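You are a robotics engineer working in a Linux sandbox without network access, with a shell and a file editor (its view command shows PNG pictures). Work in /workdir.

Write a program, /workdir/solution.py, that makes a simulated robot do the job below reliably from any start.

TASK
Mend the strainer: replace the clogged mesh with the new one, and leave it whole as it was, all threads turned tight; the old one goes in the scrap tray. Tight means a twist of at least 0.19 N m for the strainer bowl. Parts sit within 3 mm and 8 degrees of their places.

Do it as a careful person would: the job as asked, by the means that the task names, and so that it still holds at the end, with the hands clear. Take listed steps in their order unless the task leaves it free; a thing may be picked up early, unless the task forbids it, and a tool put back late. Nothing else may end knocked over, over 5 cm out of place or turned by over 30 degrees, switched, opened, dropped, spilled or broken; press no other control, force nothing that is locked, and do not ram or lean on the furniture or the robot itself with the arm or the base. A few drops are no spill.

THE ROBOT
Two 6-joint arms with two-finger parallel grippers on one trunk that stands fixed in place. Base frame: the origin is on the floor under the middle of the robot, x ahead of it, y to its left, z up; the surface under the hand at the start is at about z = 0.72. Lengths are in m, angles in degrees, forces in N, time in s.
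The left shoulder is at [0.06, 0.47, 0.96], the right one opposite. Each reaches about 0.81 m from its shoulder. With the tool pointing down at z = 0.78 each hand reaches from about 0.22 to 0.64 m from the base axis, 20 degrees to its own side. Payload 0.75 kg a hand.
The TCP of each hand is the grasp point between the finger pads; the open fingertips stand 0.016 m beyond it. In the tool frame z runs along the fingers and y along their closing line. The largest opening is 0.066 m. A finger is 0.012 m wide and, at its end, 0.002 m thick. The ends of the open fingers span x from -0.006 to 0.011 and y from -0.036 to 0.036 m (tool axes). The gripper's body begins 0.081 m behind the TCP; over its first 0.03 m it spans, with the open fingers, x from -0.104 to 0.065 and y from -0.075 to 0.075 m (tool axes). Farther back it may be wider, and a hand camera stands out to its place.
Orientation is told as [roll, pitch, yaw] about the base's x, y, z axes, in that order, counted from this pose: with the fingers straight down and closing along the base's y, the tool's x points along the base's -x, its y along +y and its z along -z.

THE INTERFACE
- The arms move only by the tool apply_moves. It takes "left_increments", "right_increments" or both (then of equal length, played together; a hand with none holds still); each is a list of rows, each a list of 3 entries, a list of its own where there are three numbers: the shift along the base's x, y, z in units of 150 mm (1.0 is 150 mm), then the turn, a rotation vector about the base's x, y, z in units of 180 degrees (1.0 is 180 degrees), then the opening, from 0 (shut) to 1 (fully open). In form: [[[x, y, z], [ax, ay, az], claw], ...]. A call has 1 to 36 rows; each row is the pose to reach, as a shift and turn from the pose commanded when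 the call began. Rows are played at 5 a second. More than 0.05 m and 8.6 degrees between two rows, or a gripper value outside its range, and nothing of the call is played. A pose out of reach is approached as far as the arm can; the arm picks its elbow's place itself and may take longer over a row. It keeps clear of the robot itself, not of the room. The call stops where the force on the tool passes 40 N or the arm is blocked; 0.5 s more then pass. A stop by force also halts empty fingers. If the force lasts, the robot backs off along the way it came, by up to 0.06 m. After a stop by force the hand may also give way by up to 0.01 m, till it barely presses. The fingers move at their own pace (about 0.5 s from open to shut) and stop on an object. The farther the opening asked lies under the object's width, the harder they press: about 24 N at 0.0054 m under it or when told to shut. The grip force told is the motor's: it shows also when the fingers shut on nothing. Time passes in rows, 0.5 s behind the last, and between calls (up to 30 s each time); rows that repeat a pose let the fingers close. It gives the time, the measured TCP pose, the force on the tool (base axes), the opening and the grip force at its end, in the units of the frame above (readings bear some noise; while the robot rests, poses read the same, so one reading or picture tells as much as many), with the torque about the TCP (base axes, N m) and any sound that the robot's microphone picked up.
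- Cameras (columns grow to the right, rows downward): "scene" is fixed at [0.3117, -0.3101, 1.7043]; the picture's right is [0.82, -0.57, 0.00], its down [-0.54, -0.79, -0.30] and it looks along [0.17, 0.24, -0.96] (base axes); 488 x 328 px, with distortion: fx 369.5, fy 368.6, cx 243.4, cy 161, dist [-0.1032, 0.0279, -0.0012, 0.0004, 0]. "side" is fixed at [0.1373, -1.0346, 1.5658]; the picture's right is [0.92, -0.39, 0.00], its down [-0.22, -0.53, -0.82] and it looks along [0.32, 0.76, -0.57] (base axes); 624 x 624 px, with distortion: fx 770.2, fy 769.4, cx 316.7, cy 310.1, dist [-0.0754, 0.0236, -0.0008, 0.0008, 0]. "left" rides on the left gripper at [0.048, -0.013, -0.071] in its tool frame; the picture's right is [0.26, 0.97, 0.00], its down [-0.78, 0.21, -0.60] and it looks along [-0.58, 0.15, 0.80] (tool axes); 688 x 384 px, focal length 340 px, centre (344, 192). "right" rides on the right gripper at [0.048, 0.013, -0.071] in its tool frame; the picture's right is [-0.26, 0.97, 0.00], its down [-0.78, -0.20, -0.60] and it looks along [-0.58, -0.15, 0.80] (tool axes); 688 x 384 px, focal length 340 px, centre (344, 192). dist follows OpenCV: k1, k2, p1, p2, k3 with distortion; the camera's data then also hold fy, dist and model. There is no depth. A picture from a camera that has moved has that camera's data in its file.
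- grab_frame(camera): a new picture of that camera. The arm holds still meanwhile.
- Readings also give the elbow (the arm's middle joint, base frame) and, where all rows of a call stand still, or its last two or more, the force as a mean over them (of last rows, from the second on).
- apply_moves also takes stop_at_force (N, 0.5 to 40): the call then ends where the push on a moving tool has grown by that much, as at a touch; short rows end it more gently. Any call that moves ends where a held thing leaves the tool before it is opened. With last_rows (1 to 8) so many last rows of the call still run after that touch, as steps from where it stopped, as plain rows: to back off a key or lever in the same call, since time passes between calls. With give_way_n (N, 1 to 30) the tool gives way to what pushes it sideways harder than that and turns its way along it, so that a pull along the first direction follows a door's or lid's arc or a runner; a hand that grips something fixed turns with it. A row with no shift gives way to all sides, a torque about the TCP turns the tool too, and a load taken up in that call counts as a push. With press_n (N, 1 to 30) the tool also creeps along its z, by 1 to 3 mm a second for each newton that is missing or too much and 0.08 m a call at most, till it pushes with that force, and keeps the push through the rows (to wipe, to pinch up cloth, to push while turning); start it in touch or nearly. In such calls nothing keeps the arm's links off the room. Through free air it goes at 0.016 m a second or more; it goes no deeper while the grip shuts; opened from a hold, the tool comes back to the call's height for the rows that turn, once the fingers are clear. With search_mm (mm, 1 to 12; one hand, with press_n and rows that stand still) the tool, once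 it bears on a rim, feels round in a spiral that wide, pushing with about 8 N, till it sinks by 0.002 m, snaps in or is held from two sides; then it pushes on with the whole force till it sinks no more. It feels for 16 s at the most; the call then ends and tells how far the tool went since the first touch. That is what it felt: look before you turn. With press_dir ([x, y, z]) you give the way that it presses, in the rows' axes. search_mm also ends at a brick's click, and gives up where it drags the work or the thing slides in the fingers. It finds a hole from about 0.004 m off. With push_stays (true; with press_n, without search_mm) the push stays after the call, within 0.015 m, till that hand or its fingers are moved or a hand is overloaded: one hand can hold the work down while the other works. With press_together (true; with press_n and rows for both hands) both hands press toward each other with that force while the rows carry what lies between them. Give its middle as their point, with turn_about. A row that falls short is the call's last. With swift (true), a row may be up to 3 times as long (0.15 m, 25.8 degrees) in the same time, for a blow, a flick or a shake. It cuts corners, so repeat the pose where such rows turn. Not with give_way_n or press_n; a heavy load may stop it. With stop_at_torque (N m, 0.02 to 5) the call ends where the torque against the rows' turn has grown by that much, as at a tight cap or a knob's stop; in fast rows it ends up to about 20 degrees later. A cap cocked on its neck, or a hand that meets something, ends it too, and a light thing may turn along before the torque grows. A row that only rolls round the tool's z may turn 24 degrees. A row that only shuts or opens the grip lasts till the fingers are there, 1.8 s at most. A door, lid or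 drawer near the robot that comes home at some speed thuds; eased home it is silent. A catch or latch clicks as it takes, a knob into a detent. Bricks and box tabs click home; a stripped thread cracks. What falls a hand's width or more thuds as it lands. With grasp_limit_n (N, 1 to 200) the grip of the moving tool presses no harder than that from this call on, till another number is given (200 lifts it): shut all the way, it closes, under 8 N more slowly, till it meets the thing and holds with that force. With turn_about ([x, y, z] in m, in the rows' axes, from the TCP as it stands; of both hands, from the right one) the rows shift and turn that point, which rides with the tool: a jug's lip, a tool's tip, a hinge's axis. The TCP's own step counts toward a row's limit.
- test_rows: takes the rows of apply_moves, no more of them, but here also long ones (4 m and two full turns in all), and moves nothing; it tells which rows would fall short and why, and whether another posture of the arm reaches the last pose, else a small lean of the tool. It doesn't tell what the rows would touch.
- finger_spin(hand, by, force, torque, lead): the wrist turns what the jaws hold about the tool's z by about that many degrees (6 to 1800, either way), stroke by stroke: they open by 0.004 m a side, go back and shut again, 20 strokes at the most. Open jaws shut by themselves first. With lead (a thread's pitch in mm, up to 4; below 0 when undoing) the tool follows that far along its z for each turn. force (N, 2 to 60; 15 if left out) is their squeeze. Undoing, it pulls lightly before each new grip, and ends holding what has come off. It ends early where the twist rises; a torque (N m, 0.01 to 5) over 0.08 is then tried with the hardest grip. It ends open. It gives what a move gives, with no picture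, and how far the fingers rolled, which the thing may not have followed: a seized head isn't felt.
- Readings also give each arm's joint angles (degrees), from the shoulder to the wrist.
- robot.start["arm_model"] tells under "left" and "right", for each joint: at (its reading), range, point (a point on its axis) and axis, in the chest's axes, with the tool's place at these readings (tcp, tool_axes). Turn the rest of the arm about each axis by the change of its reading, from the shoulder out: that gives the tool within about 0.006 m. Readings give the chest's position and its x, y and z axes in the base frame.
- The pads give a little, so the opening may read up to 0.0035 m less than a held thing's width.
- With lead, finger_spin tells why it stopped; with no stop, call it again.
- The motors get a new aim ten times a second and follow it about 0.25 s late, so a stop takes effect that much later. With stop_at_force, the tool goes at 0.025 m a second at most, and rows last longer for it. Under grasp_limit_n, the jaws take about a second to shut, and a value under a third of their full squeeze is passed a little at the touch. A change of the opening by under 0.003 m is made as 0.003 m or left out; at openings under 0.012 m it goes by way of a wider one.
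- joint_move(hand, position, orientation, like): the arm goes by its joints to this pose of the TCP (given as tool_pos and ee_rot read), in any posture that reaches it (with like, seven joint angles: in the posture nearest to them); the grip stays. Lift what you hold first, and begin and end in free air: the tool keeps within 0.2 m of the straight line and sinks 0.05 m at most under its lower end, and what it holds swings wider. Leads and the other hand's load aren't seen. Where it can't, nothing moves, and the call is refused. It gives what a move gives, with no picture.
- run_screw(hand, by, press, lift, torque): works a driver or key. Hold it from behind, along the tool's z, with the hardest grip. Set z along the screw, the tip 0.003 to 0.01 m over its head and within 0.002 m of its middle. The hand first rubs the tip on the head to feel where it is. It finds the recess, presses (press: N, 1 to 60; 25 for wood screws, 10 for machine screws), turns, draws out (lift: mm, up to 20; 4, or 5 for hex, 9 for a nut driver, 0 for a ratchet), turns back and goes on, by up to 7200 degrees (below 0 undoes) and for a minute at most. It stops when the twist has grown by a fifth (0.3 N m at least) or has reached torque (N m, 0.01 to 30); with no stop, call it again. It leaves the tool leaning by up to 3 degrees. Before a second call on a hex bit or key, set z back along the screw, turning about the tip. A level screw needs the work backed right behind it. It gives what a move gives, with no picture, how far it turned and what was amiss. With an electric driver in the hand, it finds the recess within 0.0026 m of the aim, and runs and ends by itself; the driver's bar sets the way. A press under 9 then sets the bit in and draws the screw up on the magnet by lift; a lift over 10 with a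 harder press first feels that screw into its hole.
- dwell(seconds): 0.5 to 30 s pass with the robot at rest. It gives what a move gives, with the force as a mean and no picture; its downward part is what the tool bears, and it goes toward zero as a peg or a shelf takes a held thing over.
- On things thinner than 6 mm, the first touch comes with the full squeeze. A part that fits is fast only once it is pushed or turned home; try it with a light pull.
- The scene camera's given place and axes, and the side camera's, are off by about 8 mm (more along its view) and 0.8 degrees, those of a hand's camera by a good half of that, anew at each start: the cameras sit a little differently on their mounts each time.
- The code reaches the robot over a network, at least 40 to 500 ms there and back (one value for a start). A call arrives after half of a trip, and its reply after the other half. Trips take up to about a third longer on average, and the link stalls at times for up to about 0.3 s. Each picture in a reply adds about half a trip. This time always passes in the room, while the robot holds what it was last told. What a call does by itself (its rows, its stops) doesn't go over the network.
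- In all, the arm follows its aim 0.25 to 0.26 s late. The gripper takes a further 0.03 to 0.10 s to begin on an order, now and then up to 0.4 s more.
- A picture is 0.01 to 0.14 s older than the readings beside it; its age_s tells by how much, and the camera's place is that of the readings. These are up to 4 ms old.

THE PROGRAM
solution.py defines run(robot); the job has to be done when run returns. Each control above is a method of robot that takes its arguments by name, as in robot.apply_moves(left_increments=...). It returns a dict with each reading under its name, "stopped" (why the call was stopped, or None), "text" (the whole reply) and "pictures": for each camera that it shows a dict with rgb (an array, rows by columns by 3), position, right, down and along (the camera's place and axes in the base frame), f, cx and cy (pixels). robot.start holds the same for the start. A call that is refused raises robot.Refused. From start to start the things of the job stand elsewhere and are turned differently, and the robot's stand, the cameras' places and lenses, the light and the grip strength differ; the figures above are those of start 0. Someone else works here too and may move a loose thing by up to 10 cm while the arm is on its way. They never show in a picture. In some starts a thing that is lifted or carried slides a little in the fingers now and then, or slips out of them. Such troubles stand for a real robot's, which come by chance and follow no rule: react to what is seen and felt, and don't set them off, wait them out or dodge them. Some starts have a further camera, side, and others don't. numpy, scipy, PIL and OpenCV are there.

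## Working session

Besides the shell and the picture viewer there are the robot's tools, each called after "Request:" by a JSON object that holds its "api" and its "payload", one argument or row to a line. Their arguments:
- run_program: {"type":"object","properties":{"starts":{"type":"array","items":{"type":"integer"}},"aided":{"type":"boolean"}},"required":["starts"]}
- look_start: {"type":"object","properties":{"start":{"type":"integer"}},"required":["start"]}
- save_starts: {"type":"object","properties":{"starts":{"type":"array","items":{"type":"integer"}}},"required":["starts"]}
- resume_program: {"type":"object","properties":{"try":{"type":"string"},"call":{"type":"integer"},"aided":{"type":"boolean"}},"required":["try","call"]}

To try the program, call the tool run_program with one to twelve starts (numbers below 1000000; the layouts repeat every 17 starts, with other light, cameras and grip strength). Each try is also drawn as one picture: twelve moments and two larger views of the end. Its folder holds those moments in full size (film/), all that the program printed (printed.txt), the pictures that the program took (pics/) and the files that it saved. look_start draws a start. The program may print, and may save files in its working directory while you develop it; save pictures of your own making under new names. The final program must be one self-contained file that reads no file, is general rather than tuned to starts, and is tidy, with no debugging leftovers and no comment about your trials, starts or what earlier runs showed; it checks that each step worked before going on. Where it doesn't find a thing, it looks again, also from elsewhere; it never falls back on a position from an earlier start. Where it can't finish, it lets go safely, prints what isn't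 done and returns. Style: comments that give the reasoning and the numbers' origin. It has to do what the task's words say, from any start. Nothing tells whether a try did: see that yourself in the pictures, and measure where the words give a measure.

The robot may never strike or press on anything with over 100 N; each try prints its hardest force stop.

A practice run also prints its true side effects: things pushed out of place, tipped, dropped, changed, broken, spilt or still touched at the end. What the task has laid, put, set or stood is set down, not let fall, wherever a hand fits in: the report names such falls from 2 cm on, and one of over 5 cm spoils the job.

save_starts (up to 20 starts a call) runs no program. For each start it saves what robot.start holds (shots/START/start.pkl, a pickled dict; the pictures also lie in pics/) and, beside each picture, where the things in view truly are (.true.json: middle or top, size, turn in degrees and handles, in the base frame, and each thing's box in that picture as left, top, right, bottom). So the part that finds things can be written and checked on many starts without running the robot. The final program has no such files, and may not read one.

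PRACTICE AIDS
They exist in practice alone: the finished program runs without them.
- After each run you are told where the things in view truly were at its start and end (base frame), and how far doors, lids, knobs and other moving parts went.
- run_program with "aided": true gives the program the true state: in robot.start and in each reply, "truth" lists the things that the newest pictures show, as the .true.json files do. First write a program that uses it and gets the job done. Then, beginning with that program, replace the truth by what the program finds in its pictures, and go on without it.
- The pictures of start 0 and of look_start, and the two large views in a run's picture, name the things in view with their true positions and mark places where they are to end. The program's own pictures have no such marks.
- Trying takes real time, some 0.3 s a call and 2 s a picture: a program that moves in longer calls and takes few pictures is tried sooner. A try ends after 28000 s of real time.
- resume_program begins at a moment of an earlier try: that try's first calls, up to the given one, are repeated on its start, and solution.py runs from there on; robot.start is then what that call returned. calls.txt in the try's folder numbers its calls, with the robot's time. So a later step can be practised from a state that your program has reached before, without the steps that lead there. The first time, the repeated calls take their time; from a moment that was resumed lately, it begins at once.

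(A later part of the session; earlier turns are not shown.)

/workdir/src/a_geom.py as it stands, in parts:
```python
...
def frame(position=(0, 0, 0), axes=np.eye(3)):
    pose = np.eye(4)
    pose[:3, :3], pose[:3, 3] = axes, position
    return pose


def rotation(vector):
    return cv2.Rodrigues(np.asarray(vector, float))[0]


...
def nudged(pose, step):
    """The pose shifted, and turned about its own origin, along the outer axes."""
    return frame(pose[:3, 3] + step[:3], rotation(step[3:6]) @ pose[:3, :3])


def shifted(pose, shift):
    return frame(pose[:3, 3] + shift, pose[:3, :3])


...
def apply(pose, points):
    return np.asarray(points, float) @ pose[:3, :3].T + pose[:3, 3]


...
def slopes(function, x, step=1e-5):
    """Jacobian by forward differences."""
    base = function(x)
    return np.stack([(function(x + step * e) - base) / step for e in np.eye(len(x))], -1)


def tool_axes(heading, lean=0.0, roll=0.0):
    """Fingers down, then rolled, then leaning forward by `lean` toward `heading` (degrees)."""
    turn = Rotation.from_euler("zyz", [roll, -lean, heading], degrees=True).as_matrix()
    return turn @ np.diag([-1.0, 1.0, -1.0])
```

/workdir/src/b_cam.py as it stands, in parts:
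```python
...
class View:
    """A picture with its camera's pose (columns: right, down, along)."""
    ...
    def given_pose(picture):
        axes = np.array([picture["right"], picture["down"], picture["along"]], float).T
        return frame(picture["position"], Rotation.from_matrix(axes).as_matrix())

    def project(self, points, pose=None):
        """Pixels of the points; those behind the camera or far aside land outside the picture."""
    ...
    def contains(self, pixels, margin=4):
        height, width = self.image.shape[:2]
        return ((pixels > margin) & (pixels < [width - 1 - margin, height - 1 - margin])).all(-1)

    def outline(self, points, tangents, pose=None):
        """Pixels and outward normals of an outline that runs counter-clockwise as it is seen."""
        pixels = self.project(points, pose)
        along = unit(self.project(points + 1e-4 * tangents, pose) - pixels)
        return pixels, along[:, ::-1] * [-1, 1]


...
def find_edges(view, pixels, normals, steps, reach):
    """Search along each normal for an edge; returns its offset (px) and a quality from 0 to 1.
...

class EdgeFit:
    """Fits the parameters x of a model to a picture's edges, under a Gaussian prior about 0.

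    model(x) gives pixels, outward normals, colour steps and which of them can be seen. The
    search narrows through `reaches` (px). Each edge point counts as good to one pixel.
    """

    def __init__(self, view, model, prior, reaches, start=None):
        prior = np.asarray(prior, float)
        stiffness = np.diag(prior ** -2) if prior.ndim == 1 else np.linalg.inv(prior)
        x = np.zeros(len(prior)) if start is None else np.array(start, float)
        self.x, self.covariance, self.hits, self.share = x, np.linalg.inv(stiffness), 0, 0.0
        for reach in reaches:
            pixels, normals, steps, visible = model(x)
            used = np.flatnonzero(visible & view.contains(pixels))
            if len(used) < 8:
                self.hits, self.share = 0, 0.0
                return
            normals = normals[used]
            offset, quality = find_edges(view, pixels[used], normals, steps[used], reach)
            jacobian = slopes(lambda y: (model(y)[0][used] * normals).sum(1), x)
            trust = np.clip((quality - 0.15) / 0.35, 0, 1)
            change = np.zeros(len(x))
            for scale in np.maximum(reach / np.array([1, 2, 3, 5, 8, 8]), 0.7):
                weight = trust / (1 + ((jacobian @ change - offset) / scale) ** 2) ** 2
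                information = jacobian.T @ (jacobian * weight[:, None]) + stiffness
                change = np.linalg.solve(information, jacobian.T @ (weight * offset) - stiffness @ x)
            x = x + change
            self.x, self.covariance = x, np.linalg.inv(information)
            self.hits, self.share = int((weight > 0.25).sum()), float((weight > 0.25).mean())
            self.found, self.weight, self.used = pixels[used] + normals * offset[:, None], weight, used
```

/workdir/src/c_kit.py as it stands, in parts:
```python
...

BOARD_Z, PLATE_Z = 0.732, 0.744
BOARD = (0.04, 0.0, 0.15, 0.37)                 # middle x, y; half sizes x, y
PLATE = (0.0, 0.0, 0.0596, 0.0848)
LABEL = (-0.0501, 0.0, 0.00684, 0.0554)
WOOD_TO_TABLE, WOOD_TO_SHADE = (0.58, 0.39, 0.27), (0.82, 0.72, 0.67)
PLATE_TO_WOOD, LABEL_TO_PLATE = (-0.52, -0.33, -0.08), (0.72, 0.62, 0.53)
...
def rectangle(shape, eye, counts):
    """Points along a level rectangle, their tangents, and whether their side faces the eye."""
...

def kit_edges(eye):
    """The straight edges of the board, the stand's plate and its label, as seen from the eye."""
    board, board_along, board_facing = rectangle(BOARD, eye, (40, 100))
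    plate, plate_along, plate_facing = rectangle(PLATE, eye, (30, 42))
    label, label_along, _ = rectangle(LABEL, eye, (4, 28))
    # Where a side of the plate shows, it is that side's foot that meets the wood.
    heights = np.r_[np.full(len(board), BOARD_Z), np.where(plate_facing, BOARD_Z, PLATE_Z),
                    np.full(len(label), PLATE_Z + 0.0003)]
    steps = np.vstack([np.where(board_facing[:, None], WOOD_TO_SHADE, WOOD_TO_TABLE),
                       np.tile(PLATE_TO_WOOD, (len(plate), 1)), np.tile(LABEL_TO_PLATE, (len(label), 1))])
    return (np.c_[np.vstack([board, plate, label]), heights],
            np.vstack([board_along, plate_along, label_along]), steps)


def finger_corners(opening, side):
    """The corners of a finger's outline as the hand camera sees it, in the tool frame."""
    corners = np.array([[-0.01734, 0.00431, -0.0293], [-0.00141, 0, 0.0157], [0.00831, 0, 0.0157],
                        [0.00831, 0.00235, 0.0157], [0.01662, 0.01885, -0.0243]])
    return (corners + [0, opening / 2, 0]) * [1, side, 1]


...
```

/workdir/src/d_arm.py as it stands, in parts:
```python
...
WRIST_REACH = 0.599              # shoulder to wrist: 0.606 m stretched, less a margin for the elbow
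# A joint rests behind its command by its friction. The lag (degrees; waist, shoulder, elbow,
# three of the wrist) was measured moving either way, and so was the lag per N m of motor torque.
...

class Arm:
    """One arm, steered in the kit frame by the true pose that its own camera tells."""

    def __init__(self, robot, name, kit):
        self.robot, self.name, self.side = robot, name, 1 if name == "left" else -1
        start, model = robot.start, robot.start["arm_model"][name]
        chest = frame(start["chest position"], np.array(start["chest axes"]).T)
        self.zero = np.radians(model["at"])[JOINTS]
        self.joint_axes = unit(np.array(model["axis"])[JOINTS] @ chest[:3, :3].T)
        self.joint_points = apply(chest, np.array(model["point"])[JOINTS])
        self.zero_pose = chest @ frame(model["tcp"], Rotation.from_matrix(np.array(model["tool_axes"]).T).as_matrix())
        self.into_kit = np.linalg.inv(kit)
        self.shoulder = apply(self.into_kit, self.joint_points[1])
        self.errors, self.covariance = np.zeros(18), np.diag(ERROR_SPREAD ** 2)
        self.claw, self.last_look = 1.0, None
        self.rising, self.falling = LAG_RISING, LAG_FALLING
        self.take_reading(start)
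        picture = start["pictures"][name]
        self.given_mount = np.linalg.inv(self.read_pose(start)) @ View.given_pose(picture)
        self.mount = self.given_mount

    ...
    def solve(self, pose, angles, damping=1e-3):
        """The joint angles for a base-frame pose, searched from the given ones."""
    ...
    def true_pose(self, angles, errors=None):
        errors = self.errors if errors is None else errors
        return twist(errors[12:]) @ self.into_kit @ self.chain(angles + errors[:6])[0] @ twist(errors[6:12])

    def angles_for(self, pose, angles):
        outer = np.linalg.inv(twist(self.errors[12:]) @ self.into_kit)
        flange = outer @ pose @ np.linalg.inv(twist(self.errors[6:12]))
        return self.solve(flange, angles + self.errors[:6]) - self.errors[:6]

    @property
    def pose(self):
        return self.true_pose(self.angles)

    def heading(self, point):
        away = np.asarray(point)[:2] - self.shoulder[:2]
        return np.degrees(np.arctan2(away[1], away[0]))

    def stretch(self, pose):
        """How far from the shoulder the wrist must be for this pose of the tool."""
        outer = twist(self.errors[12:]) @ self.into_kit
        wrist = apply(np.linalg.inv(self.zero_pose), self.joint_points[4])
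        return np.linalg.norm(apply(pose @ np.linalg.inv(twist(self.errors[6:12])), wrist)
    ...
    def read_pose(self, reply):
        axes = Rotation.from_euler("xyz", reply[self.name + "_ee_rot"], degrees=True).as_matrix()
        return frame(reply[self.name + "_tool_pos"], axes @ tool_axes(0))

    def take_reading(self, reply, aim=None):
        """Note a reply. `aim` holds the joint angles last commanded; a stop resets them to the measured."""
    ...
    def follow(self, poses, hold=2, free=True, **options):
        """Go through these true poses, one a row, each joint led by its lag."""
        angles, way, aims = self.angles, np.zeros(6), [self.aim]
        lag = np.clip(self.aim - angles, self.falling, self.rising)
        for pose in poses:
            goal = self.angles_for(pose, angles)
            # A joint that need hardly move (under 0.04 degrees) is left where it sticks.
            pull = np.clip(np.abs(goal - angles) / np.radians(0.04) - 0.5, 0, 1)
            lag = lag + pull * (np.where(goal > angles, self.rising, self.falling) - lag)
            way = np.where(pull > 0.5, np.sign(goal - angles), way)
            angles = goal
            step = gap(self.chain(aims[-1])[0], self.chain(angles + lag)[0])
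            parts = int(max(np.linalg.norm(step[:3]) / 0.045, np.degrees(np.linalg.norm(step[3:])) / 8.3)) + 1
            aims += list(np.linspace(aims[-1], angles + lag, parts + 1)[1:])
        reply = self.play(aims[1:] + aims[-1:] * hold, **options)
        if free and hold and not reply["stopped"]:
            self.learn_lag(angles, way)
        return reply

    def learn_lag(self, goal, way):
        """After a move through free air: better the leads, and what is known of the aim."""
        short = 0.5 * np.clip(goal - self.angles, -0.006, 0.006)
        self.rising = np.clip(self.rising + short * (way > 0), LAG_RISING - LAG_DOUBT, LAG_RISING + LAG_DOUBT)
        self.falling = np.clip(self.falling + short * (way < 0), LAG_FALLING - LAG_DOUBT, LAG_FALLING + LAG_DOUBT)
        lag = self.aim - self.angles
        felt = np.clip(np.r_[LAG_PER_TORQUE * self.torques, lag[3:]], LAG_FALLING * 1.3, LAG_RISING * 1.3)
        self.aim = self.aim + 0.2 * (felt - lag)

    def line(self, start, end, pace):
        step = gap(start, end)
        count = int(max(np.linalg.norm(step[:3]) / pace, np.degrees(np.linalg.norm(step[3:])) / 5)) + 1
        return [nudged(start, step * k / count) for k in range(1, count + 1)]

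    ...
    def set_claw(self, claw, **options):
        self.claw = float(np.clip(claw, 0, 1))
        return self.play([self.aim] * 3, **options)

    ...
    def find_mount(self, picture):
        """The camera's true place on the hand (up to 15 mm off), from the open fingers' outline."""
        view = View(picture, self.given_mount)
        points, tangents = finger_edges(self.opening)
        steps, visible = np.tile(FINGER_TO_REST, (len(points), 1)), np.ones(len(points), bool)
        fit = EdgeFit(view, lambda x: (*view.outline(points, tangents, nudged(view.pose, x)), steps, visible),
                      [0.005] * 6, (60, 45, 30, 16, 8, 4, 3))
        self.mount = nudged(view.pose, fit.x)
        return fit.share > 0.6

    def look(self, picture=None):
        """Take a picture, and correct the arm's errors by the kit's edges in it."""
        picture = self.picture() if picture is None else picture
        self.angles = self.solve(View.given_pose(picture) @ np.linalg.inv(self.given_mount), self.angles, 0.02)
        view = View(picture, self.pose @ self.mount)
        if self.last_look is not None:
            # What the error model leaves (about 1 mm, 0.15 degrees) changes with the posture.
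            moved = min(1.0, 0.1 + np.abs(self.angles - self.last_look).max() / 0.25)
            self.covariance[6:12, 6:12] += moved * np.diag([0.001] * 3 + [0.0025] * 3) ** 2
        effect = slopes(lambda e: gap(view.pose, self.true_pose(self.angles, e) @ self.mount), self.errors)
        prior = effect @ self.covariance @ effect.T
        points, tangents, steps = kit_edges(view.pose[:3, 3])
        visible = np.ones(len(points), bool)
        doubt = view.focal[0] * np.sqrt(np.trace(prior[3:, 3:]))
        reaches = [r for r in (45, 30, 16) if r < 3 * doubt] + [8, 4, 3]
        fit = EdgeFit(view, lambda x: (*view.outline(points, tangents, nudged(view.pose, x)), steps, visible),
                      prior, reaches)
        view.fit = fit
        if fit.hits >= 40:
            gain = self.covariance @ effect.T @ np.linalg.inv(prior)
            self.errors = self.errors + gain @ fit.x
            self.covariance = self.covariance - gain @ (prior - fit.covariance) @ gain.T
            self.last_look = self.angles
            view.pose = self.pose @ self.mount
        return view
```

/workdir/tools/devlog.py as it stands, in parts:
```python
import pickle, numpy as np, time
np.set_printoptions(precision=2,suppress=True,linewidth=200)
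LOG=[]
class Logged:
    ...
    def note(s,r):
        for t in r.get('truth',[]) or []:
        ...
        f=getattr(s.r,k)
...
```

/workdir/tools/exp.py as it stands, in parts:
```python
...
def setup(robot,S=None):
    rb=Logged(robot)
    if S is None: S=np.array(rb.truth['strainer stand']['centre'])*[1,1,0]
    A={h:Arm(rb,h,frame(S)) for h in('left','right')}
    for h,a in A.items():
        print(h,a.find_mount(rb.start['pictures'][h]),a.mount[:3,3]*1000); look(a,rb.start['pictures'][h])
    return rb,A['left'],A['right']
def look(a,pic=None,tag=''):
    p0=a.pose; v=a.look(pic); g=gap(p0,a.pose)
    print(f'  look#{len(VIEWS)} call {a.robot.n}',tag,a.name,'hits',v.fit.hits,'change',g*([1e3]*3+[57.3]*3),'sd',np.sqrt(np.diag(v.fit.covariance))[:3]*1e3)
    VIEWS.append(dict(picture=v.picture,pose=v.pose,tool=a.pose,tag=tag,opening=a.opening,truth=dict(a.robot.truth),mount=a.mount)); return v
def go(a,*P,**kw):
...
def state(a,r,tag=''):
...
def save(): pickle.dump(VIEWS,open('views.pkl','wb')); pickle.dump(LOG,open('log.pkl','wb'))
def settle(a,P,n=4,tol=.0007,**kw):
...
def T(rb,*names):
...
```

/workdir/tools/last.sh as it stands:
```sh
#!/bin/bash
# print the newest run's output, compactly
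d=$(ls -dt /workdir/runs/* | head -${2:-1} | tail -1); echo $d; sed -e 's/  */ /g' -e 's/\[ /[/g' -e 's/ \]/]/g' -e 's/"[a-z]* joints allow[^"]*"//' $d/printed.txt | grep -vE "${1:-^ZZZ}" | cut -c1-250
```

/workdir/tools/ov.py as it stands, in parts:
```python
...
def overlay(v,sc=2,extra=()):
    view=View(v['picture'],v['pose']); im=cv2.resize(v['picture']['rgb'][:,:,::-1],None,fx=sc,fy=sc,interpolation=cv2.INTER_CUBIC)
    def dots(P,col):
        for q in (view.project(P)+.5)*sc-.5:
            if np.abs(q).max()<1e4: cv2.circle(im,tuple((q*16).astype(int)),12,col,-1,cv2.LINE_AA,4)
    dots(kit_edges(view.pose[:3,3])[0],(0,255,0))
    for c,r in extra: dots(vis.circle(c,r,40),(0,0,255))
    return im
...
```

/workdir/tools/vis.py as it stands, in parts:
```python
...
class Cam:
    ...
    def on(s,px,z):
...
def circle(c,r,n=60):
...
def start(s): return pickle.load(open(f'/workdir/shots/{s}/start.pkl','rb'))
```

View /workdir/view/m.png

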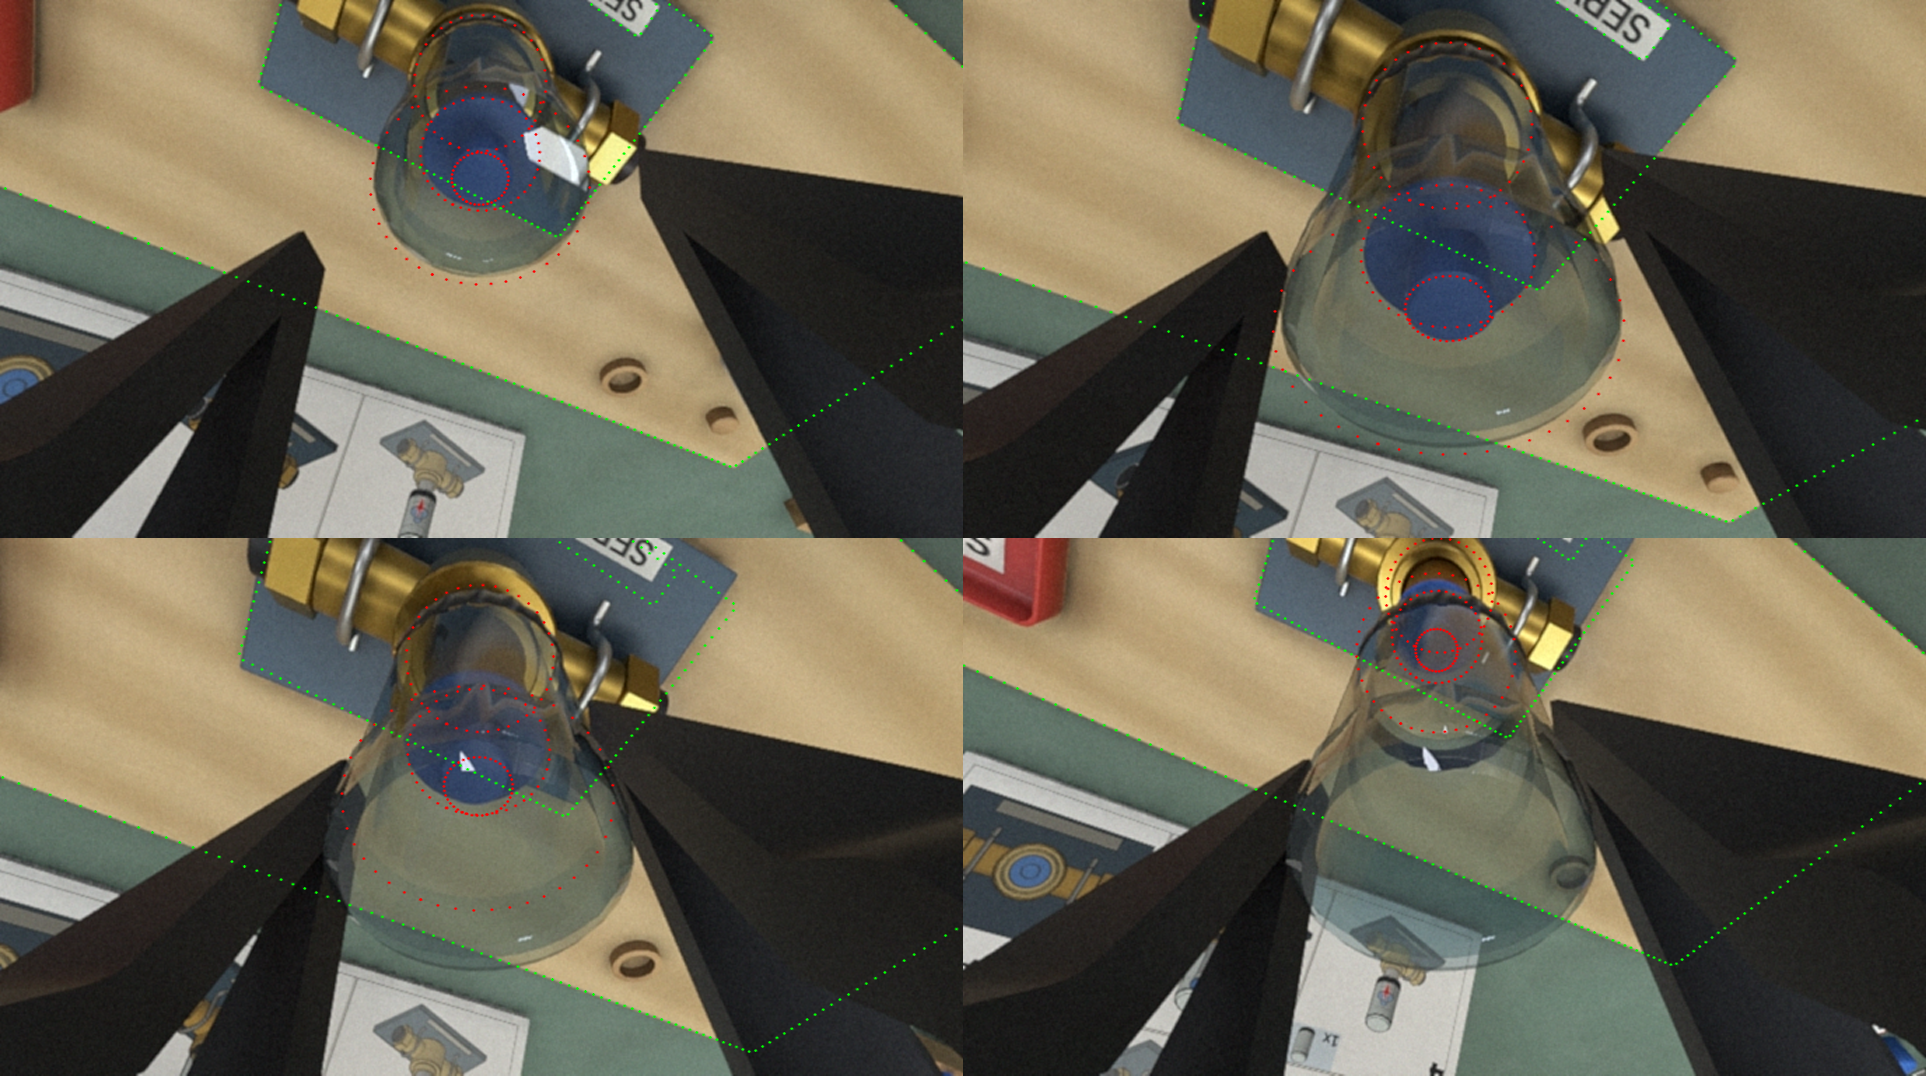

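```bash
cd /workdir; python3 - <<'EOF'
s=open('src/b_cam.py').read()
a=s.index('class EdgeFit')
s=s[:a]+'''class EdgeFit:
    """Fits the parameters x of a model to a picture's edges, under a Gaussian prior about 0.

    model(x) gives pixels, outward normals, colour steps and which of them can be seen. Each
    edge is sought three times as far as its place is still in doubt, and counts as good to
    one pixel. `share` tells what part of the edges in view was found in the end.
    """

    def __init__(self, view, model, prior, start=None, farthest=60):
        prior = np.diag(np.square(prior)) if np.ndim(prior) == 1 else prior
        stiffness = np.linalg.inv(prior)
        self.x = np.zeros(len(prior)) if start is None else np.array(start, float)
        self.covariance, self.hits, self.share = prior, 0, 0.0
        doubt = None
        for _ in range(9):
            pixels, normals, steps, visible = model(self.x)
            used = np.flatnonzero(visible & view.contains(pixels))
            if len(used) < 8:
                self.hits, self.share = 0, 0.0
                return
            normals = normals[used]
            jacobian = slopes(lambda y: (model(y)[0][used] * normals).sum(1), self.x)
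            if doubt is None:
                doubt = min(farthest, 3 * np.sqrt(np.percentile(((jacobian @ prior) * jacobian).sum(1), 90)))
            reach = max(3.0, doubt)
            offset, quality = find_edges(view, pixels[used], normals, steps[used], reach)
            trust = np.clip((quality - 0.15) / 0.35, 0, 1)
            change = np.zeros(len(prior))
            for scale in np.maximum(reach / np.array([1, 2, 3, 5, 8, 8]), 0.7):
                weight = trust / (1 + ((jacobian @ change - offset) / scale) ** 2) ** 2
                information = jacobian.T @ (jacobian * weight[:, None]) + stiffness
                change = np.linalg.solve(information, jacobian.T @ (weight * offset) - stiffness @ self.x)
            self.x, self.covariance = self.x + change, np.linalg.inv(information)
            self.good = np.zeros(len(pixels), bool)
            self.good[used[weight > 0.25]] = True
            self.used, self.hits, self.share = used, int(self.good.sum()), self.good.sum() / len(used)
            if doubt < 3:
                return
            doubt *= 0.55


def shadow_mask(view, solids, margin=4):
    """The pixels that these convex solids (each a cloud of points) cover."""
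    mask = np.zeros(view.image.shape[:2], np.uint8)
    for solid in solids:
        solid = solid[(solid - view.pose[:3, 3]) @ view.pose[:3, 2] > 0.004]
        if len(solid) >= 3:
            hull = cv2.convexHull(np.clip(view.project(solid), -2e4, 2e4).round().astype(np.int32))
            cv2.fillConvexPoly(mask, hull, 1)
    return cv2.dilate(mask, np.ones((2 * margin + 1,) * 2, np.uint8)) > 0


def covered(mask, pixels):
    at = np.clip(pixels.round(), 0, np.array(mask.shape[::-1]) - 1).astype(int)
    return mask[at[..., 1], at[..., 0]]


'''
open('src/b_cam.py','w').write(s)

s=open('src/c_kit.py').read()
a=s.index('def kit_edges'); b=s.index('def finger_corners')
s=s[:a]+'''def level_pose(x, y, yaw):
    return frame([x, y, 0], rotation(UP * yaw))


def board_edges(eye):
    """The board's edges as seen from the eye: points, tangents and colour steps."""
    points, tangents, facing = rectangle(BOARD, eye, (40, 100))
    return (np.c_[points, np.full(len(points), BOARD_Z)], tangents,
            np.where(facing[:, None], WOOD_TO_SHADE, WOOD_TO_TABLE))


def stand_edges(eye):
    """The same for the stand's plate and its label, in the stand's own frame."""
    plate, plate_along, facing = rectangle(PLATE, eye, (30, 42))
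    label, label_along, _ = rectangle(LABEL, eye, (4, 28))
    # Where a side of the plate shows, it is that side's foot that meets the wood.
    heights = np.r_[np.where(facing, BOARD_Z, PLATE_Z), np.full(len(label), PLATE_Z + 0.0003)]
    return (np.c_[np.vstack([plate, label]), heights], np.vstack([plate_along, label_along]),
            np.repeat([PLATE_TO_WOOD, LABEL_TO_PLATE], [len(plate), len(label)], 0))


def ring(radius, z, count=24):
    turn = np.arange(count) * 2 * np.pi / count
    return np.c_[radius * np.cos(turn), radius * np.sin(turn), np.full(count, z)]


def cylinder(radius, bottom, top):
    return np.vstack([ring(radius, bottom), ring(radius, top)])


def body_solids():
    """The strainer's brass body: its pipe along y and its upright neck."""
    return [cylinder(0.019, -0.084, 0.084)[:, [0, 2, 1]] + UP * 0.765, cylinder(0.028, PLATE_Z, NECK_Z)]


'''+s[b:]
s=s.replace("BOARD_Z, PLATE_Z = 0.732, 0.744","BOARD_Z, PLATE_Z, NECK_Z = 0.732, 0.744, 0.798")
s+='''
def finger_solids(opening):
    """Hulls that hold each finger as far back as the camera sees it."""
    hull = np.array([[-0.002, 0, 0.016], [0.009, 0, 0.016], [0.009, 0.003, 0.016], [-0.029, 0.007, -0.06],
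                     [0.025, 0.007, -0.06], [0.025, 0.035, -0.06], [-0.029, 0.035, -0.06]])
    return [(hull + [0, opening / 2, 0]) * [1, side, 1] for side in (1, -1)]


'''
open('src/c_kit.py','w').write(s)

s=open('src/d_arm.py').read()
a=s.index('# A joint rests behind'); b=s.index('class Arm')
s=s[:a]+'''# A joint rests behind its command by its sag plus its friction. Both (degrees; waist, shoulder,
# elbow, three of the wrist) were measured moving either way, and so was the lag per N m.
SAG = np.radians([0, -1.1, -0.3, 0, 0, 0])
LAG_RISING = np.radians([0.13, 0.82, 0.48, 0.15, 0.15, 0.2])
LAG_FALLING = np.radians([-0.13, -1.35, -0.62, -0.15, -0.15, -0.2])
LAG_DOUBT = np.radians([0.12, 0.45, 0.35, 0.15, 0.2, 0.2])
LAG_PER_TORQUE = np.radians([0.5, 0.68, 0.6])
# Spread of the errors between motor readings and the true pose: six joint zeros (2 to 6 degrees
# at the hand in all), the hand on its flange, the board as first seen from afar, and the stand
# on the board (x, y, yaw).
ERROR_SPREAD = np.r_[[0.015] * 3, [0.045] * 3, [0.002] * 3, [0.006] * 3,
                     0.012, 0.012, 0.004, 0.005, 0.005, 0.02, 0.002, 0.002, 0.02]
FLANGE, KIT, STAND = slice(6, 12), slice(12, 18), slice(18, 21)


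'''+s[b:]
s=s.replace("np.zeros(18)","np.zeros(len(ERROR_SPREAD))").replace("errors[12:]","errors[KIT]").replace("errors[6:12]","errors[FLANGE]")
s=s.replace("self.rising, self.falling = LAG_RISING, LAG_FALLING","self.sag, self.rising, self.falling = SAG, LAG_RISING, LAG_FALLING")
s=s.replace('''    def heading(self''','''    @property
    def stand(self):
        return level_pose(*self.errors[STAND])

    def heading(self''')
s=s.replace("lag = np.clip(self.aim - angles, self.falling, self.rising)","lag = self.sag + np.clip(self.aim - angles - self.sag, self.falling, self.rising)")
s=s.replace("lag = lag + pull * (np.where(goal > angles, self.rising, self.falling) - lag)","lag = lag + pull * (self.sag + np.where(goal > angles, self.rising, self.falling) - lag)")
a=s.index('        lag = self.aim - self.angles\n'); b=s.index('    def line(')
s=s[:a]+'''        sag = np.r_[(self.aim - self.angles)[:3] - LAG_PER_TORQUE * self.torques, 0, 0, 0]
        self.sag = self.sag + 0.3 * np.clip(sag - self.sag, -0.008, 0.008)

    def wake(self):
        """A first move by the joints, 0.02 m up, so that the commanded pose is known from then on."""
        pose = shifted(self.read_pose(self.reply), 0.02 * UP)
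        turn = Rotation.from_matrix(pose[:3, :3] @ tool_axes(0)).as_euler("xyz", degrees=True)
        reply = self.robot.joint_move(hand=self.name, position=list(pose[:3, 3]), orientation=list(turn),
                                      like=self.reply[self.name + "_joint angles"])
        self.take_reading(reply, self.solve(pose, self.angles))

'''+s[b:]
s=s.replace("better the leads, and what is known of the aim.","better what is known of the joints' friction and sag.")
s=s.replace("[0.005] * 6, (60, 45, 30, 16, 8, 4, 3))","[0.005] * 6)")
a=s.index('    def look(')
s=s[:a]+'''    def doubt_kit(self, stand=0.003, board=0.001):
        """Stand and board lie loose: after a hand has worked on them they may have slid this far."""
        self.covariance[STAND, STAND] += np.diag([stand, stand, 20 * stand]) ** 2
        self.covariance[KIT, KIT] += np.diag([board, board, 0, 0, 0, 5 * board]) ** 2

    def look(self, picture=None, solids=()):
        """Take a picture, and correct the arm's errors by the edges of board and stand in it."""
        picture = self.picture() if picture is None else picture
        self.angles = self.solve(View.given_pose(picture) @ np.linalg.inv(self.given_mount), self.angles, 0.02)
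        view = View(picture, self.pose @ self.mount)
        if self.last_look is not None:
            # What the error model leaves (about 1 mm, 0.15 degrees) changes with the posture.
            moved = min(1.0, 0.2 + np.abs(self.angles - self.last_look).max() / 0.2)
            self.covariance[FLANGE, FLANGE] += moved * np.diag([0.001] * 3 + [0.0025] * 3) ** 2
        effect = slopes(lambda e: np.r_[gap(view.pose, self.true_pose(self.angles, e) @ self.mount), e[STAND]],
                        self.errors)
        prior = effect @ self.covariance @ effect.T
        board = board_edges(view.pose[:3, 3])
        stand = stand_edges(apply(np.linalg.inv(self.stand), view.pose[:3, 3]))
        steps = np.vstack([board[2], stand[2]])
        hidden = shadow_mask(view, [apply(self.pose, finger) for finger in finger_solids(self.opening)]
                             + [apply(self.stand, part) for part in body_solids()] + list(solids))

        def model(x):
            placed = level_pose(*(self.errors[STAND] + x[6:]))
            pixels, normals = view.outline(np.vstack([board[0], apply(placed, stand[0])]),
                                           np.vstack([board[1], stand[1] @ placed[:3, :3].T]), nudged(view.pose, x))
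            return pixels, normals, steps, ~covered(hidden, pixels)

        view.fit = fit = EdgeFit(view, model, prior)
        if fit.hits >= 30:
            gain = self.covariance @ effect.T @ np.linalg.inv(prior)
            self.errors = self.errors + gain @ fit.x
            self.covariance = self.covariance - gain @ (prior - fit.covariance) @ gain.T
            self.last_look = self.angles
            view.pose = self.pose @ self.mount
        return view


'''
open('src/d_arm.py','w').write(s)

s=open('tools/exp.py').read()
s=s.replace("look(a,rb.start['pictures'][h])\n","look(a,rb.start['pictures'][h])\n    for a in A.values(): a.wake()\n")
s=s.replace("def look(a,pic=None,tag=''):\n    p0=a.pose; v=a.look(pic)","def look(a,pic=None,tag='',solids=()):\n    p0=a.pose; v=a.look(pic,solids)")
s=s.replace("'hits',v.fit.hits,","'hits',v.fit.hits,'/',len(v.fit.used),'stand',a.errors[STAND]*[1e3,1e3,57.3],")
s=s.replace("mount=a.mount))","mount=a.mount,stand=a.stand,hand=a.name))")
s+='''
def roll(R,H,a0,a1,z0,z1,**kw):
    n=int(abs(a1-a0)/7.5)+1
    P=[frame(R.stand[:3,3]+[0,0,z0+(z1-z0)*k/n],tool_axes(H,0,a0+(a1-a0)*k/n)) for k in range(1,n+1)]
    r=R.follow(P,free=R.claw>0,**kw); state(R,r,'roll'); return r
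def dump(*arms):
    pickle.dump([{k:v for k,v in a.__dict__.items() if k not in('robot',)} for a in arms],open(f'arms{arms[0].robot.n}.pkl','wb')); print('DUMP',arms[0].robot.n)
def restore(robot,path):
    rb=Logged(robot); out=[]
    for d in pickle.load(open('/workdir/runs/'+path,'rb')):
        a=Arm.__new__(Arm); a.__dict__.update(d); a.robot=rb; out.append(a)
    rb.n=int(path.split('arms')[1][:-4])
    return [rb]+out
def at(a,x,y,z,ax): return frame(a.stand[:3,3]+[x,y,z],ax)
'''
open('tools/exp.py','w').write(s)
s=open('tools/ov.py').read()
s=s.replace("dots(kit_edges(view.pose[:3,3])[0],(0,255,0))","dots(board_edges(view.pose[:3,3])[0],(0,255,0)); dots(apply(v['stand'],stand_edges(apply(np.linalg.inv(v['stand']),view.pose[:3,3]))[0]),(0,255,0))").replace("dots(vis.circle(c,r,40)","dots(apply(v['stand'],vis.circle(c,r,40))")
open('tools/ov.py','w').write(s)
EOF
cat > solution.py <<'EOF'
import sys; sys.path.insert(0,'/workdir/tools')
from exp import *
def run(robot):
  try:
    rb,L,R=setup(robot)
    go(L,shifted(L.pose,[0,.15,.0]))
    H=R.heading([0,0]); ax=tool_axes(H)
    go(R,frame([-.03,-.03,.96],ax)); look(R)
    go(R,at(R,0,0,.91,ax)); look(R)
    settle(R,at(R,0,0,.90,ax))
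    go(R,at(R,0,0,.86,ax),pace=.01); look(R)
    z=.86
    roll(R,H,0,-150,z,z)
    for i in range(4):
        settle(R,at(R,0,0,z,tool_axes(H,0,-150)),n=2)
        r=R.set_claw(0); state(R,r,'grip')
        r=roll(R,H,-150,150,z,z+.0017); z+=.0017; R.doubt_kit()
        R.set_claw(1); roll(R,H,150,0,z,z); look(R); T(rb,'strainer bowl','strainer stand')
        if i<3: roll(R,H,0,-150,z,z)
    settle(R,at(R,0,0,z,ax)); r=R.set_claw(0); state(R,r,'grip'); look(R); dump(L,R)
    for dz in (.005,.015,.04,.07,.09):
        go(R,at(R,0,0,z+dz,ax),pace=.005); look(R); T(rb,'strainer bowl','strainer stand','mesh plug','clogged mesh')
    dump(L,R)
  finally: save()
EOF
```

```text
(no output)
```

Request:
{"api": "run_program", "payload": {
  "starts": [3],
  "aided": true
}}

```text
start 3: the program ran to its end; ended at 144 s after 62 calls; force stops 0; side effects: strainer bowl is still touched; picture: runs/014_start3/film.png
truly, at the start (base frame, m): new mesh middle [0.495, 0.131, 0.765], turned -26.0 degrees; mesh plug middle [0.413, -0.13, 0.852], turned -90.0 degrees; strainer bowl middle [0.413, -0.13, 0.831], turned -90.0 degrees; clogged mesh middle [0.413, -0.13, 0.815], turned -90.0 degrees; scrap tray top [0.483, -0.38, 0.736], turned -90.0 degrees; strainer stand middle [0.413, -0.13, 0.765], turned -90.0 degrees; scrap tray middle [0.483, -0.38, 0.744], turned -90.0 degrees; strainer kit board middle [0.453, -0.13, 0.732], turned -90.0 degrees
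truly, at the end (base frame, m): new mesh middle [0.495, 0.131, 0.765], turned -26.0 degrees; mesh plug middle [0.413, -0.13, 0.852], turned -90.0 degrees; strainer bowl middle [0.414, -0.13, 0.906], turned 31.0 degrees; clogged mesh middle [0.413, -0.13, 0.815], turned -90.0 degrees; scrap tray top [0.483, -0.38, 0.736], turned -90.0 degrees; strainer stand middle [0.413, -0.13, 0.765], turned -90.0 degrees; strainer kit board middle [0.453, -0.13, 0.732], turned -90.0 degrees; scrap tray middle [0.483, -0.38, 0.744], turned -90.0 degrees; blue thermometer middle [0.548, 0.374, 0.743], turned -90.0 degrees; leaflet middle [0.765, -0.152, 0.853], turned -88.0 degrees; air vent middle [0.61, 0.374, 0.762], turned -90.0 degrees; red thermometer middle [0.548, 0.446, 0.743], turned -90.0 degrees; square parts block middle [0.579, 0.41, 0.733], turned -90.0 degrees; air vent middle [0.61, 0.446, 0.762], turned -90.0 degrees
 ] miss [-0.37  0.15 -2.98 -0.15  0.14 -0.01] F [ 1.22  1.3  -5.71] tau [-0.03 -3.02 -1.4 ] lag [ 0.13 -2.71 -0.59 -0.07  0.28 -0.21] w 0.0479 None
  look#10 call 54  right hits 102 / 130 stand [ 0.   -0.12  0.25] change [ 0.55  0.37  0.16 -0.01 -0.03  0.02] sd [1.16 2.   0.28]
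   T [('strainer bowl', [-1.0, 0.0, 839.0], 27.0, 0), ('strainer stand', [0.0, 0.0, 765.0], -90.0, 0), ('mesh plug', [0.0, 0.0, 852.0], -90.0, 0), ('clogged mesh', [0.0, 0.0, 815.0], -90.0, 0)]
go 55 right [  0.    -0.12 881.8 ] miss [-2.25 -0.97 -4.27 -0.54  0.47  0.17] F [-0.51 -0.64 -5.35] tau [ 0.05 -2.56 -1.59] lag [-0.   -2.75 -0.74  0.04  0.11 -0.16] w 0.0479 None
  look#11 call 56  right hits 106 / 140 stand [-0.07 -0.37  0.27] change [ 0.82 -0.1   0.16  0.12 -0.1   0.04] sd [1.14 1.89 0.3 ]
   T [('strainer bowl', [-2.0, -2.0, 848.0], 27.0, 0), ('strainer stand', [0.0, 0.0, 765.0], -90.0, 0), ('mesh plug', [0.0, 0.0, 852.0], -90.0, 0), ('clogged mesh', [0.0, 0.0, 815.0], -90.0, 0)]
go 57 right [ -0.07  -0.37 906.8 ] miss [-1.42 -0.52 -2.08 -0.33  0.33  0.18] F [-1.11 -0.49 -5.34] tau [-0.22 -2.49 -1.63] lag [-0.02 -2.78 -0.63  0.02 -0.02  0.1 ] w 0.0479 None
  look#12 call 58  right hits 116 / 144 stand [-0.19 -0.9   0.31] change [ 0.4  -0.45 -0.03  0.08 -0.1   0.12] sd [1.18 1.63 0.36]
   T [('strainer bowl', [-1.0, -1.0, 875.0], 27.0, 0), ('strainer stand', [0.0, 0.0, 765.0], -90.0, 0), ('mesh plug', [0.0, 0.0, 852.0], -90.0, 0), ('clogged mesh', [0.0, 0.0, 815.0], -90.0, 0)]
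go 59 right [ -0.19  -0.9  936.8 ] miss [-1.59 -0.97 -1.72 -0.36  0.34 -0.11] F [-0.66 -0.36 -5.28] tau [-0.1 -2.5 -1.6] lag [-0.01 -2.78 -0.73  0.03 -0.12  0.22] w 0.0479 None
  look#13 call 60  right hits 124 / 146 stand [-0.21 -0.91  0.31] change [ 0.6   0.53  0.01  0.09 -0.13 -0.03] sd [1.27 1.59 0.4 ]
   T [('strainer bowl', [-1.0, -1.0, 905.0], 26.0, 0), ('strainer stand', [0.0, 0.0, 765.0], -90.0, 0), ('mesh plug', [0.0, 0.0, 852.0], -90.0, 0), ('clogged mesh', [0.0, 0.0, 815.0], -90.0, 0)]
go 61 right [ -0.21  -0.91 956.8 ] miss [-1.   -0.38 -0.56  0.03 -0.08  0.23] F [-0.58 -0.51 -5.41] tau [-0.02 -2.53 -1.64] lag [-0.02 -2.51 -1.12  0.04  0.34 -0.01] w 0.0483 None
  look#14 call 62  right hits 130 / 145 stand [-0.22 -0.83  0.3 ] change [ 0.41  0.61 -0.07  0.03 -0.08 -0.01] sd [1.33 1.58 0.44]
   T [('strainer bowl', [1.0, 0.0, 906.0], 31.0, 1), ('strainer stand', [0.0, 0.0, 765.0], -90.0, 0), ('mesh plug', [0.0, 0.0, 852.0], -90.0, 0), ('clogged mesh', [0.0, 0.0, 815.0], -90.0, 0)]
DUMP 62
```

```bash
cd /workdir; tools/last.sh | head -44
```

```text
/workdir/runs/014_start3
left True [48.65 -14.41 -77.36]
 look#0 call 0 left hits 94 / 104 stand [-0.26 -0.44 0.03] change [-0.17 4.55 0.55 -0.45 2.23 0.64] sd [2.48 2.44 1.39]
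right True [48.81 14.17 -65.7]
 look#1 call 0 right hits 123 / 128 stand [0.22 0.7 0.11] change [-1.23 1.14 1.13 3.09 -0. 0.46] sd [3.43 3.34 2.38]
go 3 left [-61.82 322.49 997.58] miss [-1.34 0.21 0.98 0.18 0.07 0.11] F [6.79 -7.14 1.41] tau [-0.15 -1.76 0.87] lag [-0.28 -2.32 0.19 -0.08 -0.45 -0.47] w 0.0661 None
go 4 right [-30. -30. 960.] miss [0.26 -0.31 0.54 0.18 -0.02 -0.1] F [-5.91 -6.27 -1.38] tau [0.15 1.08 -0.93] lag [0.23 -0.15 -1.01 -0.27 -0.04 -0.17] w 0.0661 None
 look#2 call 5 right hits 189 / 230 stand [0.08 0.24 0.09] change [2.2 0.88 -1.06 -0.09 -0.11 -0.07] sd [1.37 1.35 0.74]
go 6 right [0.08 0.24 910.] miss [-0.89 -0.27 -0.95 -0.2 -0.13 0.25] F [-6.86 -7.18 -0.45] tau [0.13 1.25 -0.9] lag [0.08 -0.07 -1.34 0.04 0.11 -0.11] w 0.0661 None
 look#3 call 7 right hits 136 / 156 stand [0.1 0.11 0.1] change [1.36 -0.09 0.44 -0.03 -0.03 0.] sd [1.1 1.19 0.42]
settle 11 x4 right [0.1 0.11 900.] miss [-2.05 -0.41 -1.53 0.01 0.35 0.17] F [1.66 1.3 1.79] None
go 12 right [0.1 0.11 860.] miss [-0.07 -0.44 -2.38 -0.35 0.17 -0.08] F [1.61 1.29 2.87] tau [0.11 1.23 1.03] lag [0.04 -0.27 -0.04 -0.05 -0.21 0.07] w 0.0661 None
 look#4 call 13 right hits 112 / 141 stand [0.15 -0.02 0.11] change [1.11 0.2 -0.24 -0.11 0.04 -0.06] sd [0.83 1.14 0.28]
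roll 14 t 24.4 pos [0.89 3.26 862.] z [0.08 0.29 -57.3] roll 151 F [-7.23 -6.87 -0.22] M [0.06, -0.14, 0.04] w 0.0661 0.1 []
settle 16 x2 right [0.15 -0.02 860.] miss [0.18 -0.52 0.36 0.15 -0.14 0.05] F [8.24 8.36 -1.71] None
grip 17 t 28.6 pos [-2.32 0.47 860.45] z [-0.11 0.02 -57.3] roll 151 F [1.18 3.24 -1.13] M [0.03, -0.55, -0.04] w 0.0475 29.6 []
roll 19 t 38.9 pos [-1.23 0.85 861.75] z [-0.29 -0.24 -57.3] roll -148 F [-10.67 -7.96 -0.34] M [0.04, -0.15, -0.07] w 0.0475 29.8 []
roll 21 t 45.9 pos [2.44 -0.36 863.81] z [0.14 0.34 -57.3] roll 1 F [5.83 5.24 -2.07] M [-0.1, 0.13, 0.03] w 0.0657 0.0 []
 look#5 call 22 right hits 113 / 140 stand [0.18 -0.13 0.13] change [0.74 0.04 -0.04 0.03 -0.09 -0.04] sd [1.04 1.5 0.25]
 T [('strainer bowl', [0.0, 0.0, 832.0], -151.0, 0), ('strainer stand', [0.0, 0.0, 765.0], -90.0, 0)]
roll 23 t 51.6 pos [0.32 2.81 864.11] z [0.39 0.32 -57.3] roll 151 F [-4.04 -3.41 1.26] M [-0.14, 0.09, 0.04] w 0.0657 0.0 []
settle 25 x2 right [0.18 -0.13 861.7] miss [0.95 0.69 0.99 -0.08 0.07 -0.14] F [-7.61 -7.38 -0.22] None
grip 26 t 55.9 pos [-1.07 2.28 862.43] z [-0.44 0.03 -57.3] roll 151 F [-5.35 -2.26 5.93] M [-0.24, 0.39, -0.03] w 0.0475 30.0 []
roll 28 t 66.1 pos [-0.02 1.12 864.33] z [0.03 0.15 -57.3] roll -148 F [-3.63 -1.19 1.13] M [-0.16, 0.1, -0.07] w 0.0475 30.1 []
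roll 30 t 73.0 pos [2.22 -0.81 863.14] z [-0.02 0.19 -57.3] roll 2 F [6.69 6.2 -1.93] M [-0.05, 0.07, 0.01] w 0.0657 0.0 []
 look#6 call 31 right hits 114 / 138 stand [-0.04 -0.12 0.2] change [0.73 0.09 -0.07 0.02 -0.06 0.02] sd [1.1 1.75 0.25]
 T [('strainer bowl', [0.0, 0.0, 834.0], 147.0, 0), ('strainer stand', [0.0, 0.0, 765.0], -90.0, 0)]
roll 32 t 78.8 pos [0.15 0.55 864.3] z [0.07 -0.01 -57.3] roll 151 F [-7.46 -6.99 -0.2] M [0.11, -0.17, 0.04] w 0.0657 0.1 []
settle 33 x1 right [-0.04 -0.12 863.4] miss [-0.41 -0.02 -0.42 -0.18 0.1 -0.15] F [1.44 1.87 2.25] None
grip 34 t 81.6 pos [-1.95 0.57 862.4] z [-0.29 -0.12 -57.3] roll 152 F [0.99 1.91 7.29] M [-0.1, 0.45, -0.04] w 0.0479 29.6 []
roll 36 t 91.8 pos [-1.48 0.94 864.53] z [-0.12 0.02 -57.3] roll -149 F [-8.23 -5.85 -2.09] M [-0.25, -0.3, -0.03] w 0.0475 29.2 []
roll 38 t 98.7 pos [0.15 -1.64 865.62] z [-0.02 0.05 -57.3] roll 1 F [-0.06 -0.64 -3.26] M [0.0, 0.04, 0.0] w 0.0657 0.1 []
 look#7 call 39 right hits 116 / 145 stand [-0.12 -0.17 0.26] change [0.46 0.24 0.32 0.04 -0.05 0.04] sd [1.16 1.92 0.26]
 T [('strainer bowl', [0.0, 0.0, 836.0], 87.0, 0), ('strainer stand', [0.0, 0.0, 765.0], -90.0, 0)]
roll 40 t 104.5 pos [-0.7 0.64 865.25] z [0.08 -0.01 -57.3] roll 151 F [-6.57 -6.44 -0.5] M [0.06, -0.11, 0.06] w 0.0657 0.1 []
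settle 41 x1 right [-0.12 -0.17 865.1] miss [-0.16 0.5 0.26 0.09 -0.11 0.26] F [-3.67 -3.12 0.61] None
grip 42 t 107.4 pos [-1.89 1.65 865.09] z [-0.1 0.14 -57.3] roll 152 F [-4.15 -2.37 4.41] M [0.14, -0.03, 0.04] w 0.0479 29.7 []
roll 44 t 117.7 pos [-0.23 0.35 867.2] z [0.15 0.18 -57.3] roll -149 F [-4.33 -3.28 -0.39] M [0.05, -0.04, 0.0] w 0.0479 30.7 []
roll 46 t 124.7 pos [0.19 -2.44 864.54] z [-0.4 -0.28 -57.3] roll 1 F [1.07 0.36 -3.22] M [0.13, -0.16, 0.04] w 0.0657 0.0 []
 look#8 call 47 right hits 113 / 147 stand [-0.07 -0.17 0.25] change [0.81 0.18 0.23 0.02 -0.06 -0.05] sd [1.2 2.07 0.26]
 T [('strainer bowl', [0.0, 0.0, 837.0], 26.0, 0), ('strainer stand', [0.0, 0.0, 765.0], -90.0, 0)]
settle 50 x3 right [-0.07 -0.17 866.8] miss [0.34 0.23 0.06 0.12 -0.15 -0.25] F [-2.27 -2.76 0.6] None
grip 51 t 130.7 pos [-0.24 0.36 866.75] z [0.08 0.05 -57.3] roll 2 F [-2.39 -2.42 2.69] M [-0.31, 0.12, 0.03] w 0.0479 29.9 []
 look#9 call 52 right hits 100 / 127 stand [-0. -0.12 0.25] change [0.94 0.29 0.07 0.07 -0.04 0.01] sd [1.17 2.03 0.27]
```

```bash
cd /workdir; cat > /tmp/c.py <<'EOF'
import sys; sys.path.insert(0,'/workdir/tools')
from exp import *
import vis
run=sys.argv[1]; s=int(run.split('start')[1])
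log=pickle.load(open(f'runs/{run}/log.pkl','rb')); V=pickle.load(open(f'runs/{run}/views.pkl','rb'))[2:]
class RB: start=vis.start(s)
R=Arm(RB,'right',np.eye(4)); print(R.given_mount[:3,3]*1e3, RB.start['pictures']['right']['position'])
j=0
for i,(k,kw,r) in enumerate(log):
    if k=='grab_frame':
        M=np.linalg.inv(R.read_pose(last))@View.given_pose(V[j]['picture']); j+=1
        print(gap(R.given_mount,M)*([1e3]*3+[57.3]*3), V[j-1]['picture']['position'], V[j-1]['picture'].get('age_s'))
    else: last=r
EOF
python3 /tmp/c.py 014_start3
cat > solution.py <<'EOF'
import sys; sys.path.insert(0,'/workdir/tools')
from exp import *
def run(robot):
  try:
    rb,L,R=restore(robot,'014_start3/arms62.pkl')
    for i in range(3):
        r=rb.dwell(seconds=1); state(R,r); look(R); T(rb,'strainer bowl')
  finally: save()
EOF
```

```text
[ 48.    13.54 -70.83] [ 0.34 -0.32  1.09]
[-1.06 -0.37 -0.06  0.01 -0.01  0.05] [ 0.34 -0.18  1.03] 0.026
[-1.04 -0.13  0.23  0.05 -0.01 -0.  ] [ 0.37 -0.15  0.98] 0.053
[-0.53 -0.32  0.25  0.05 -0.02 -0.02] [ 0.37 -0.15  0.93] 0.052
[-0.49 -0.25  0.09  0.03 -0.1   0.01] [ 0.37 -0.15  0.93] 0.035
[-0.55 -0.28  0.15  0.03 -0.06 -0.04] [ 0.37 -0.15  0.93] 0.044
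[-0.61 -0.3  -0.2   0.02 -0.07 -0.02] [ 0.37 -0.15  0.94] 0.028
[-0.75 -0.23 -0.4   0.04 -0.06  0.07] [ 0.37 -0.15  0.94] 0.036
[-0.68 -0.43  0.1  -0.03 -0.07 -0.  ] [ 0.37 -0.15  0.94] 0.031
[-0.57 -0.07 -0.17  0.06 -0.02 -0.03] [ 0.37 -0.15  0.94] 0.042
[-0.62 -0.44  0.11 -0.02 -0.11 -0.01] [ 0.37 -0.15  0.95] 0.031
[-0.59 -0.25  0.04  0.03 -0.03 -0.04] [ 0.37 -0.15  0.98] 0.029
[-0.77 -0.07 -0.12  0.   -0.09  0.04] [ 0.37 -0.15  1.01] 0.027
[-0.68 -0.14 -0.01 -0.   -0.05  0.  ] [ 0.37 -0.15  1.03] 0.055
```

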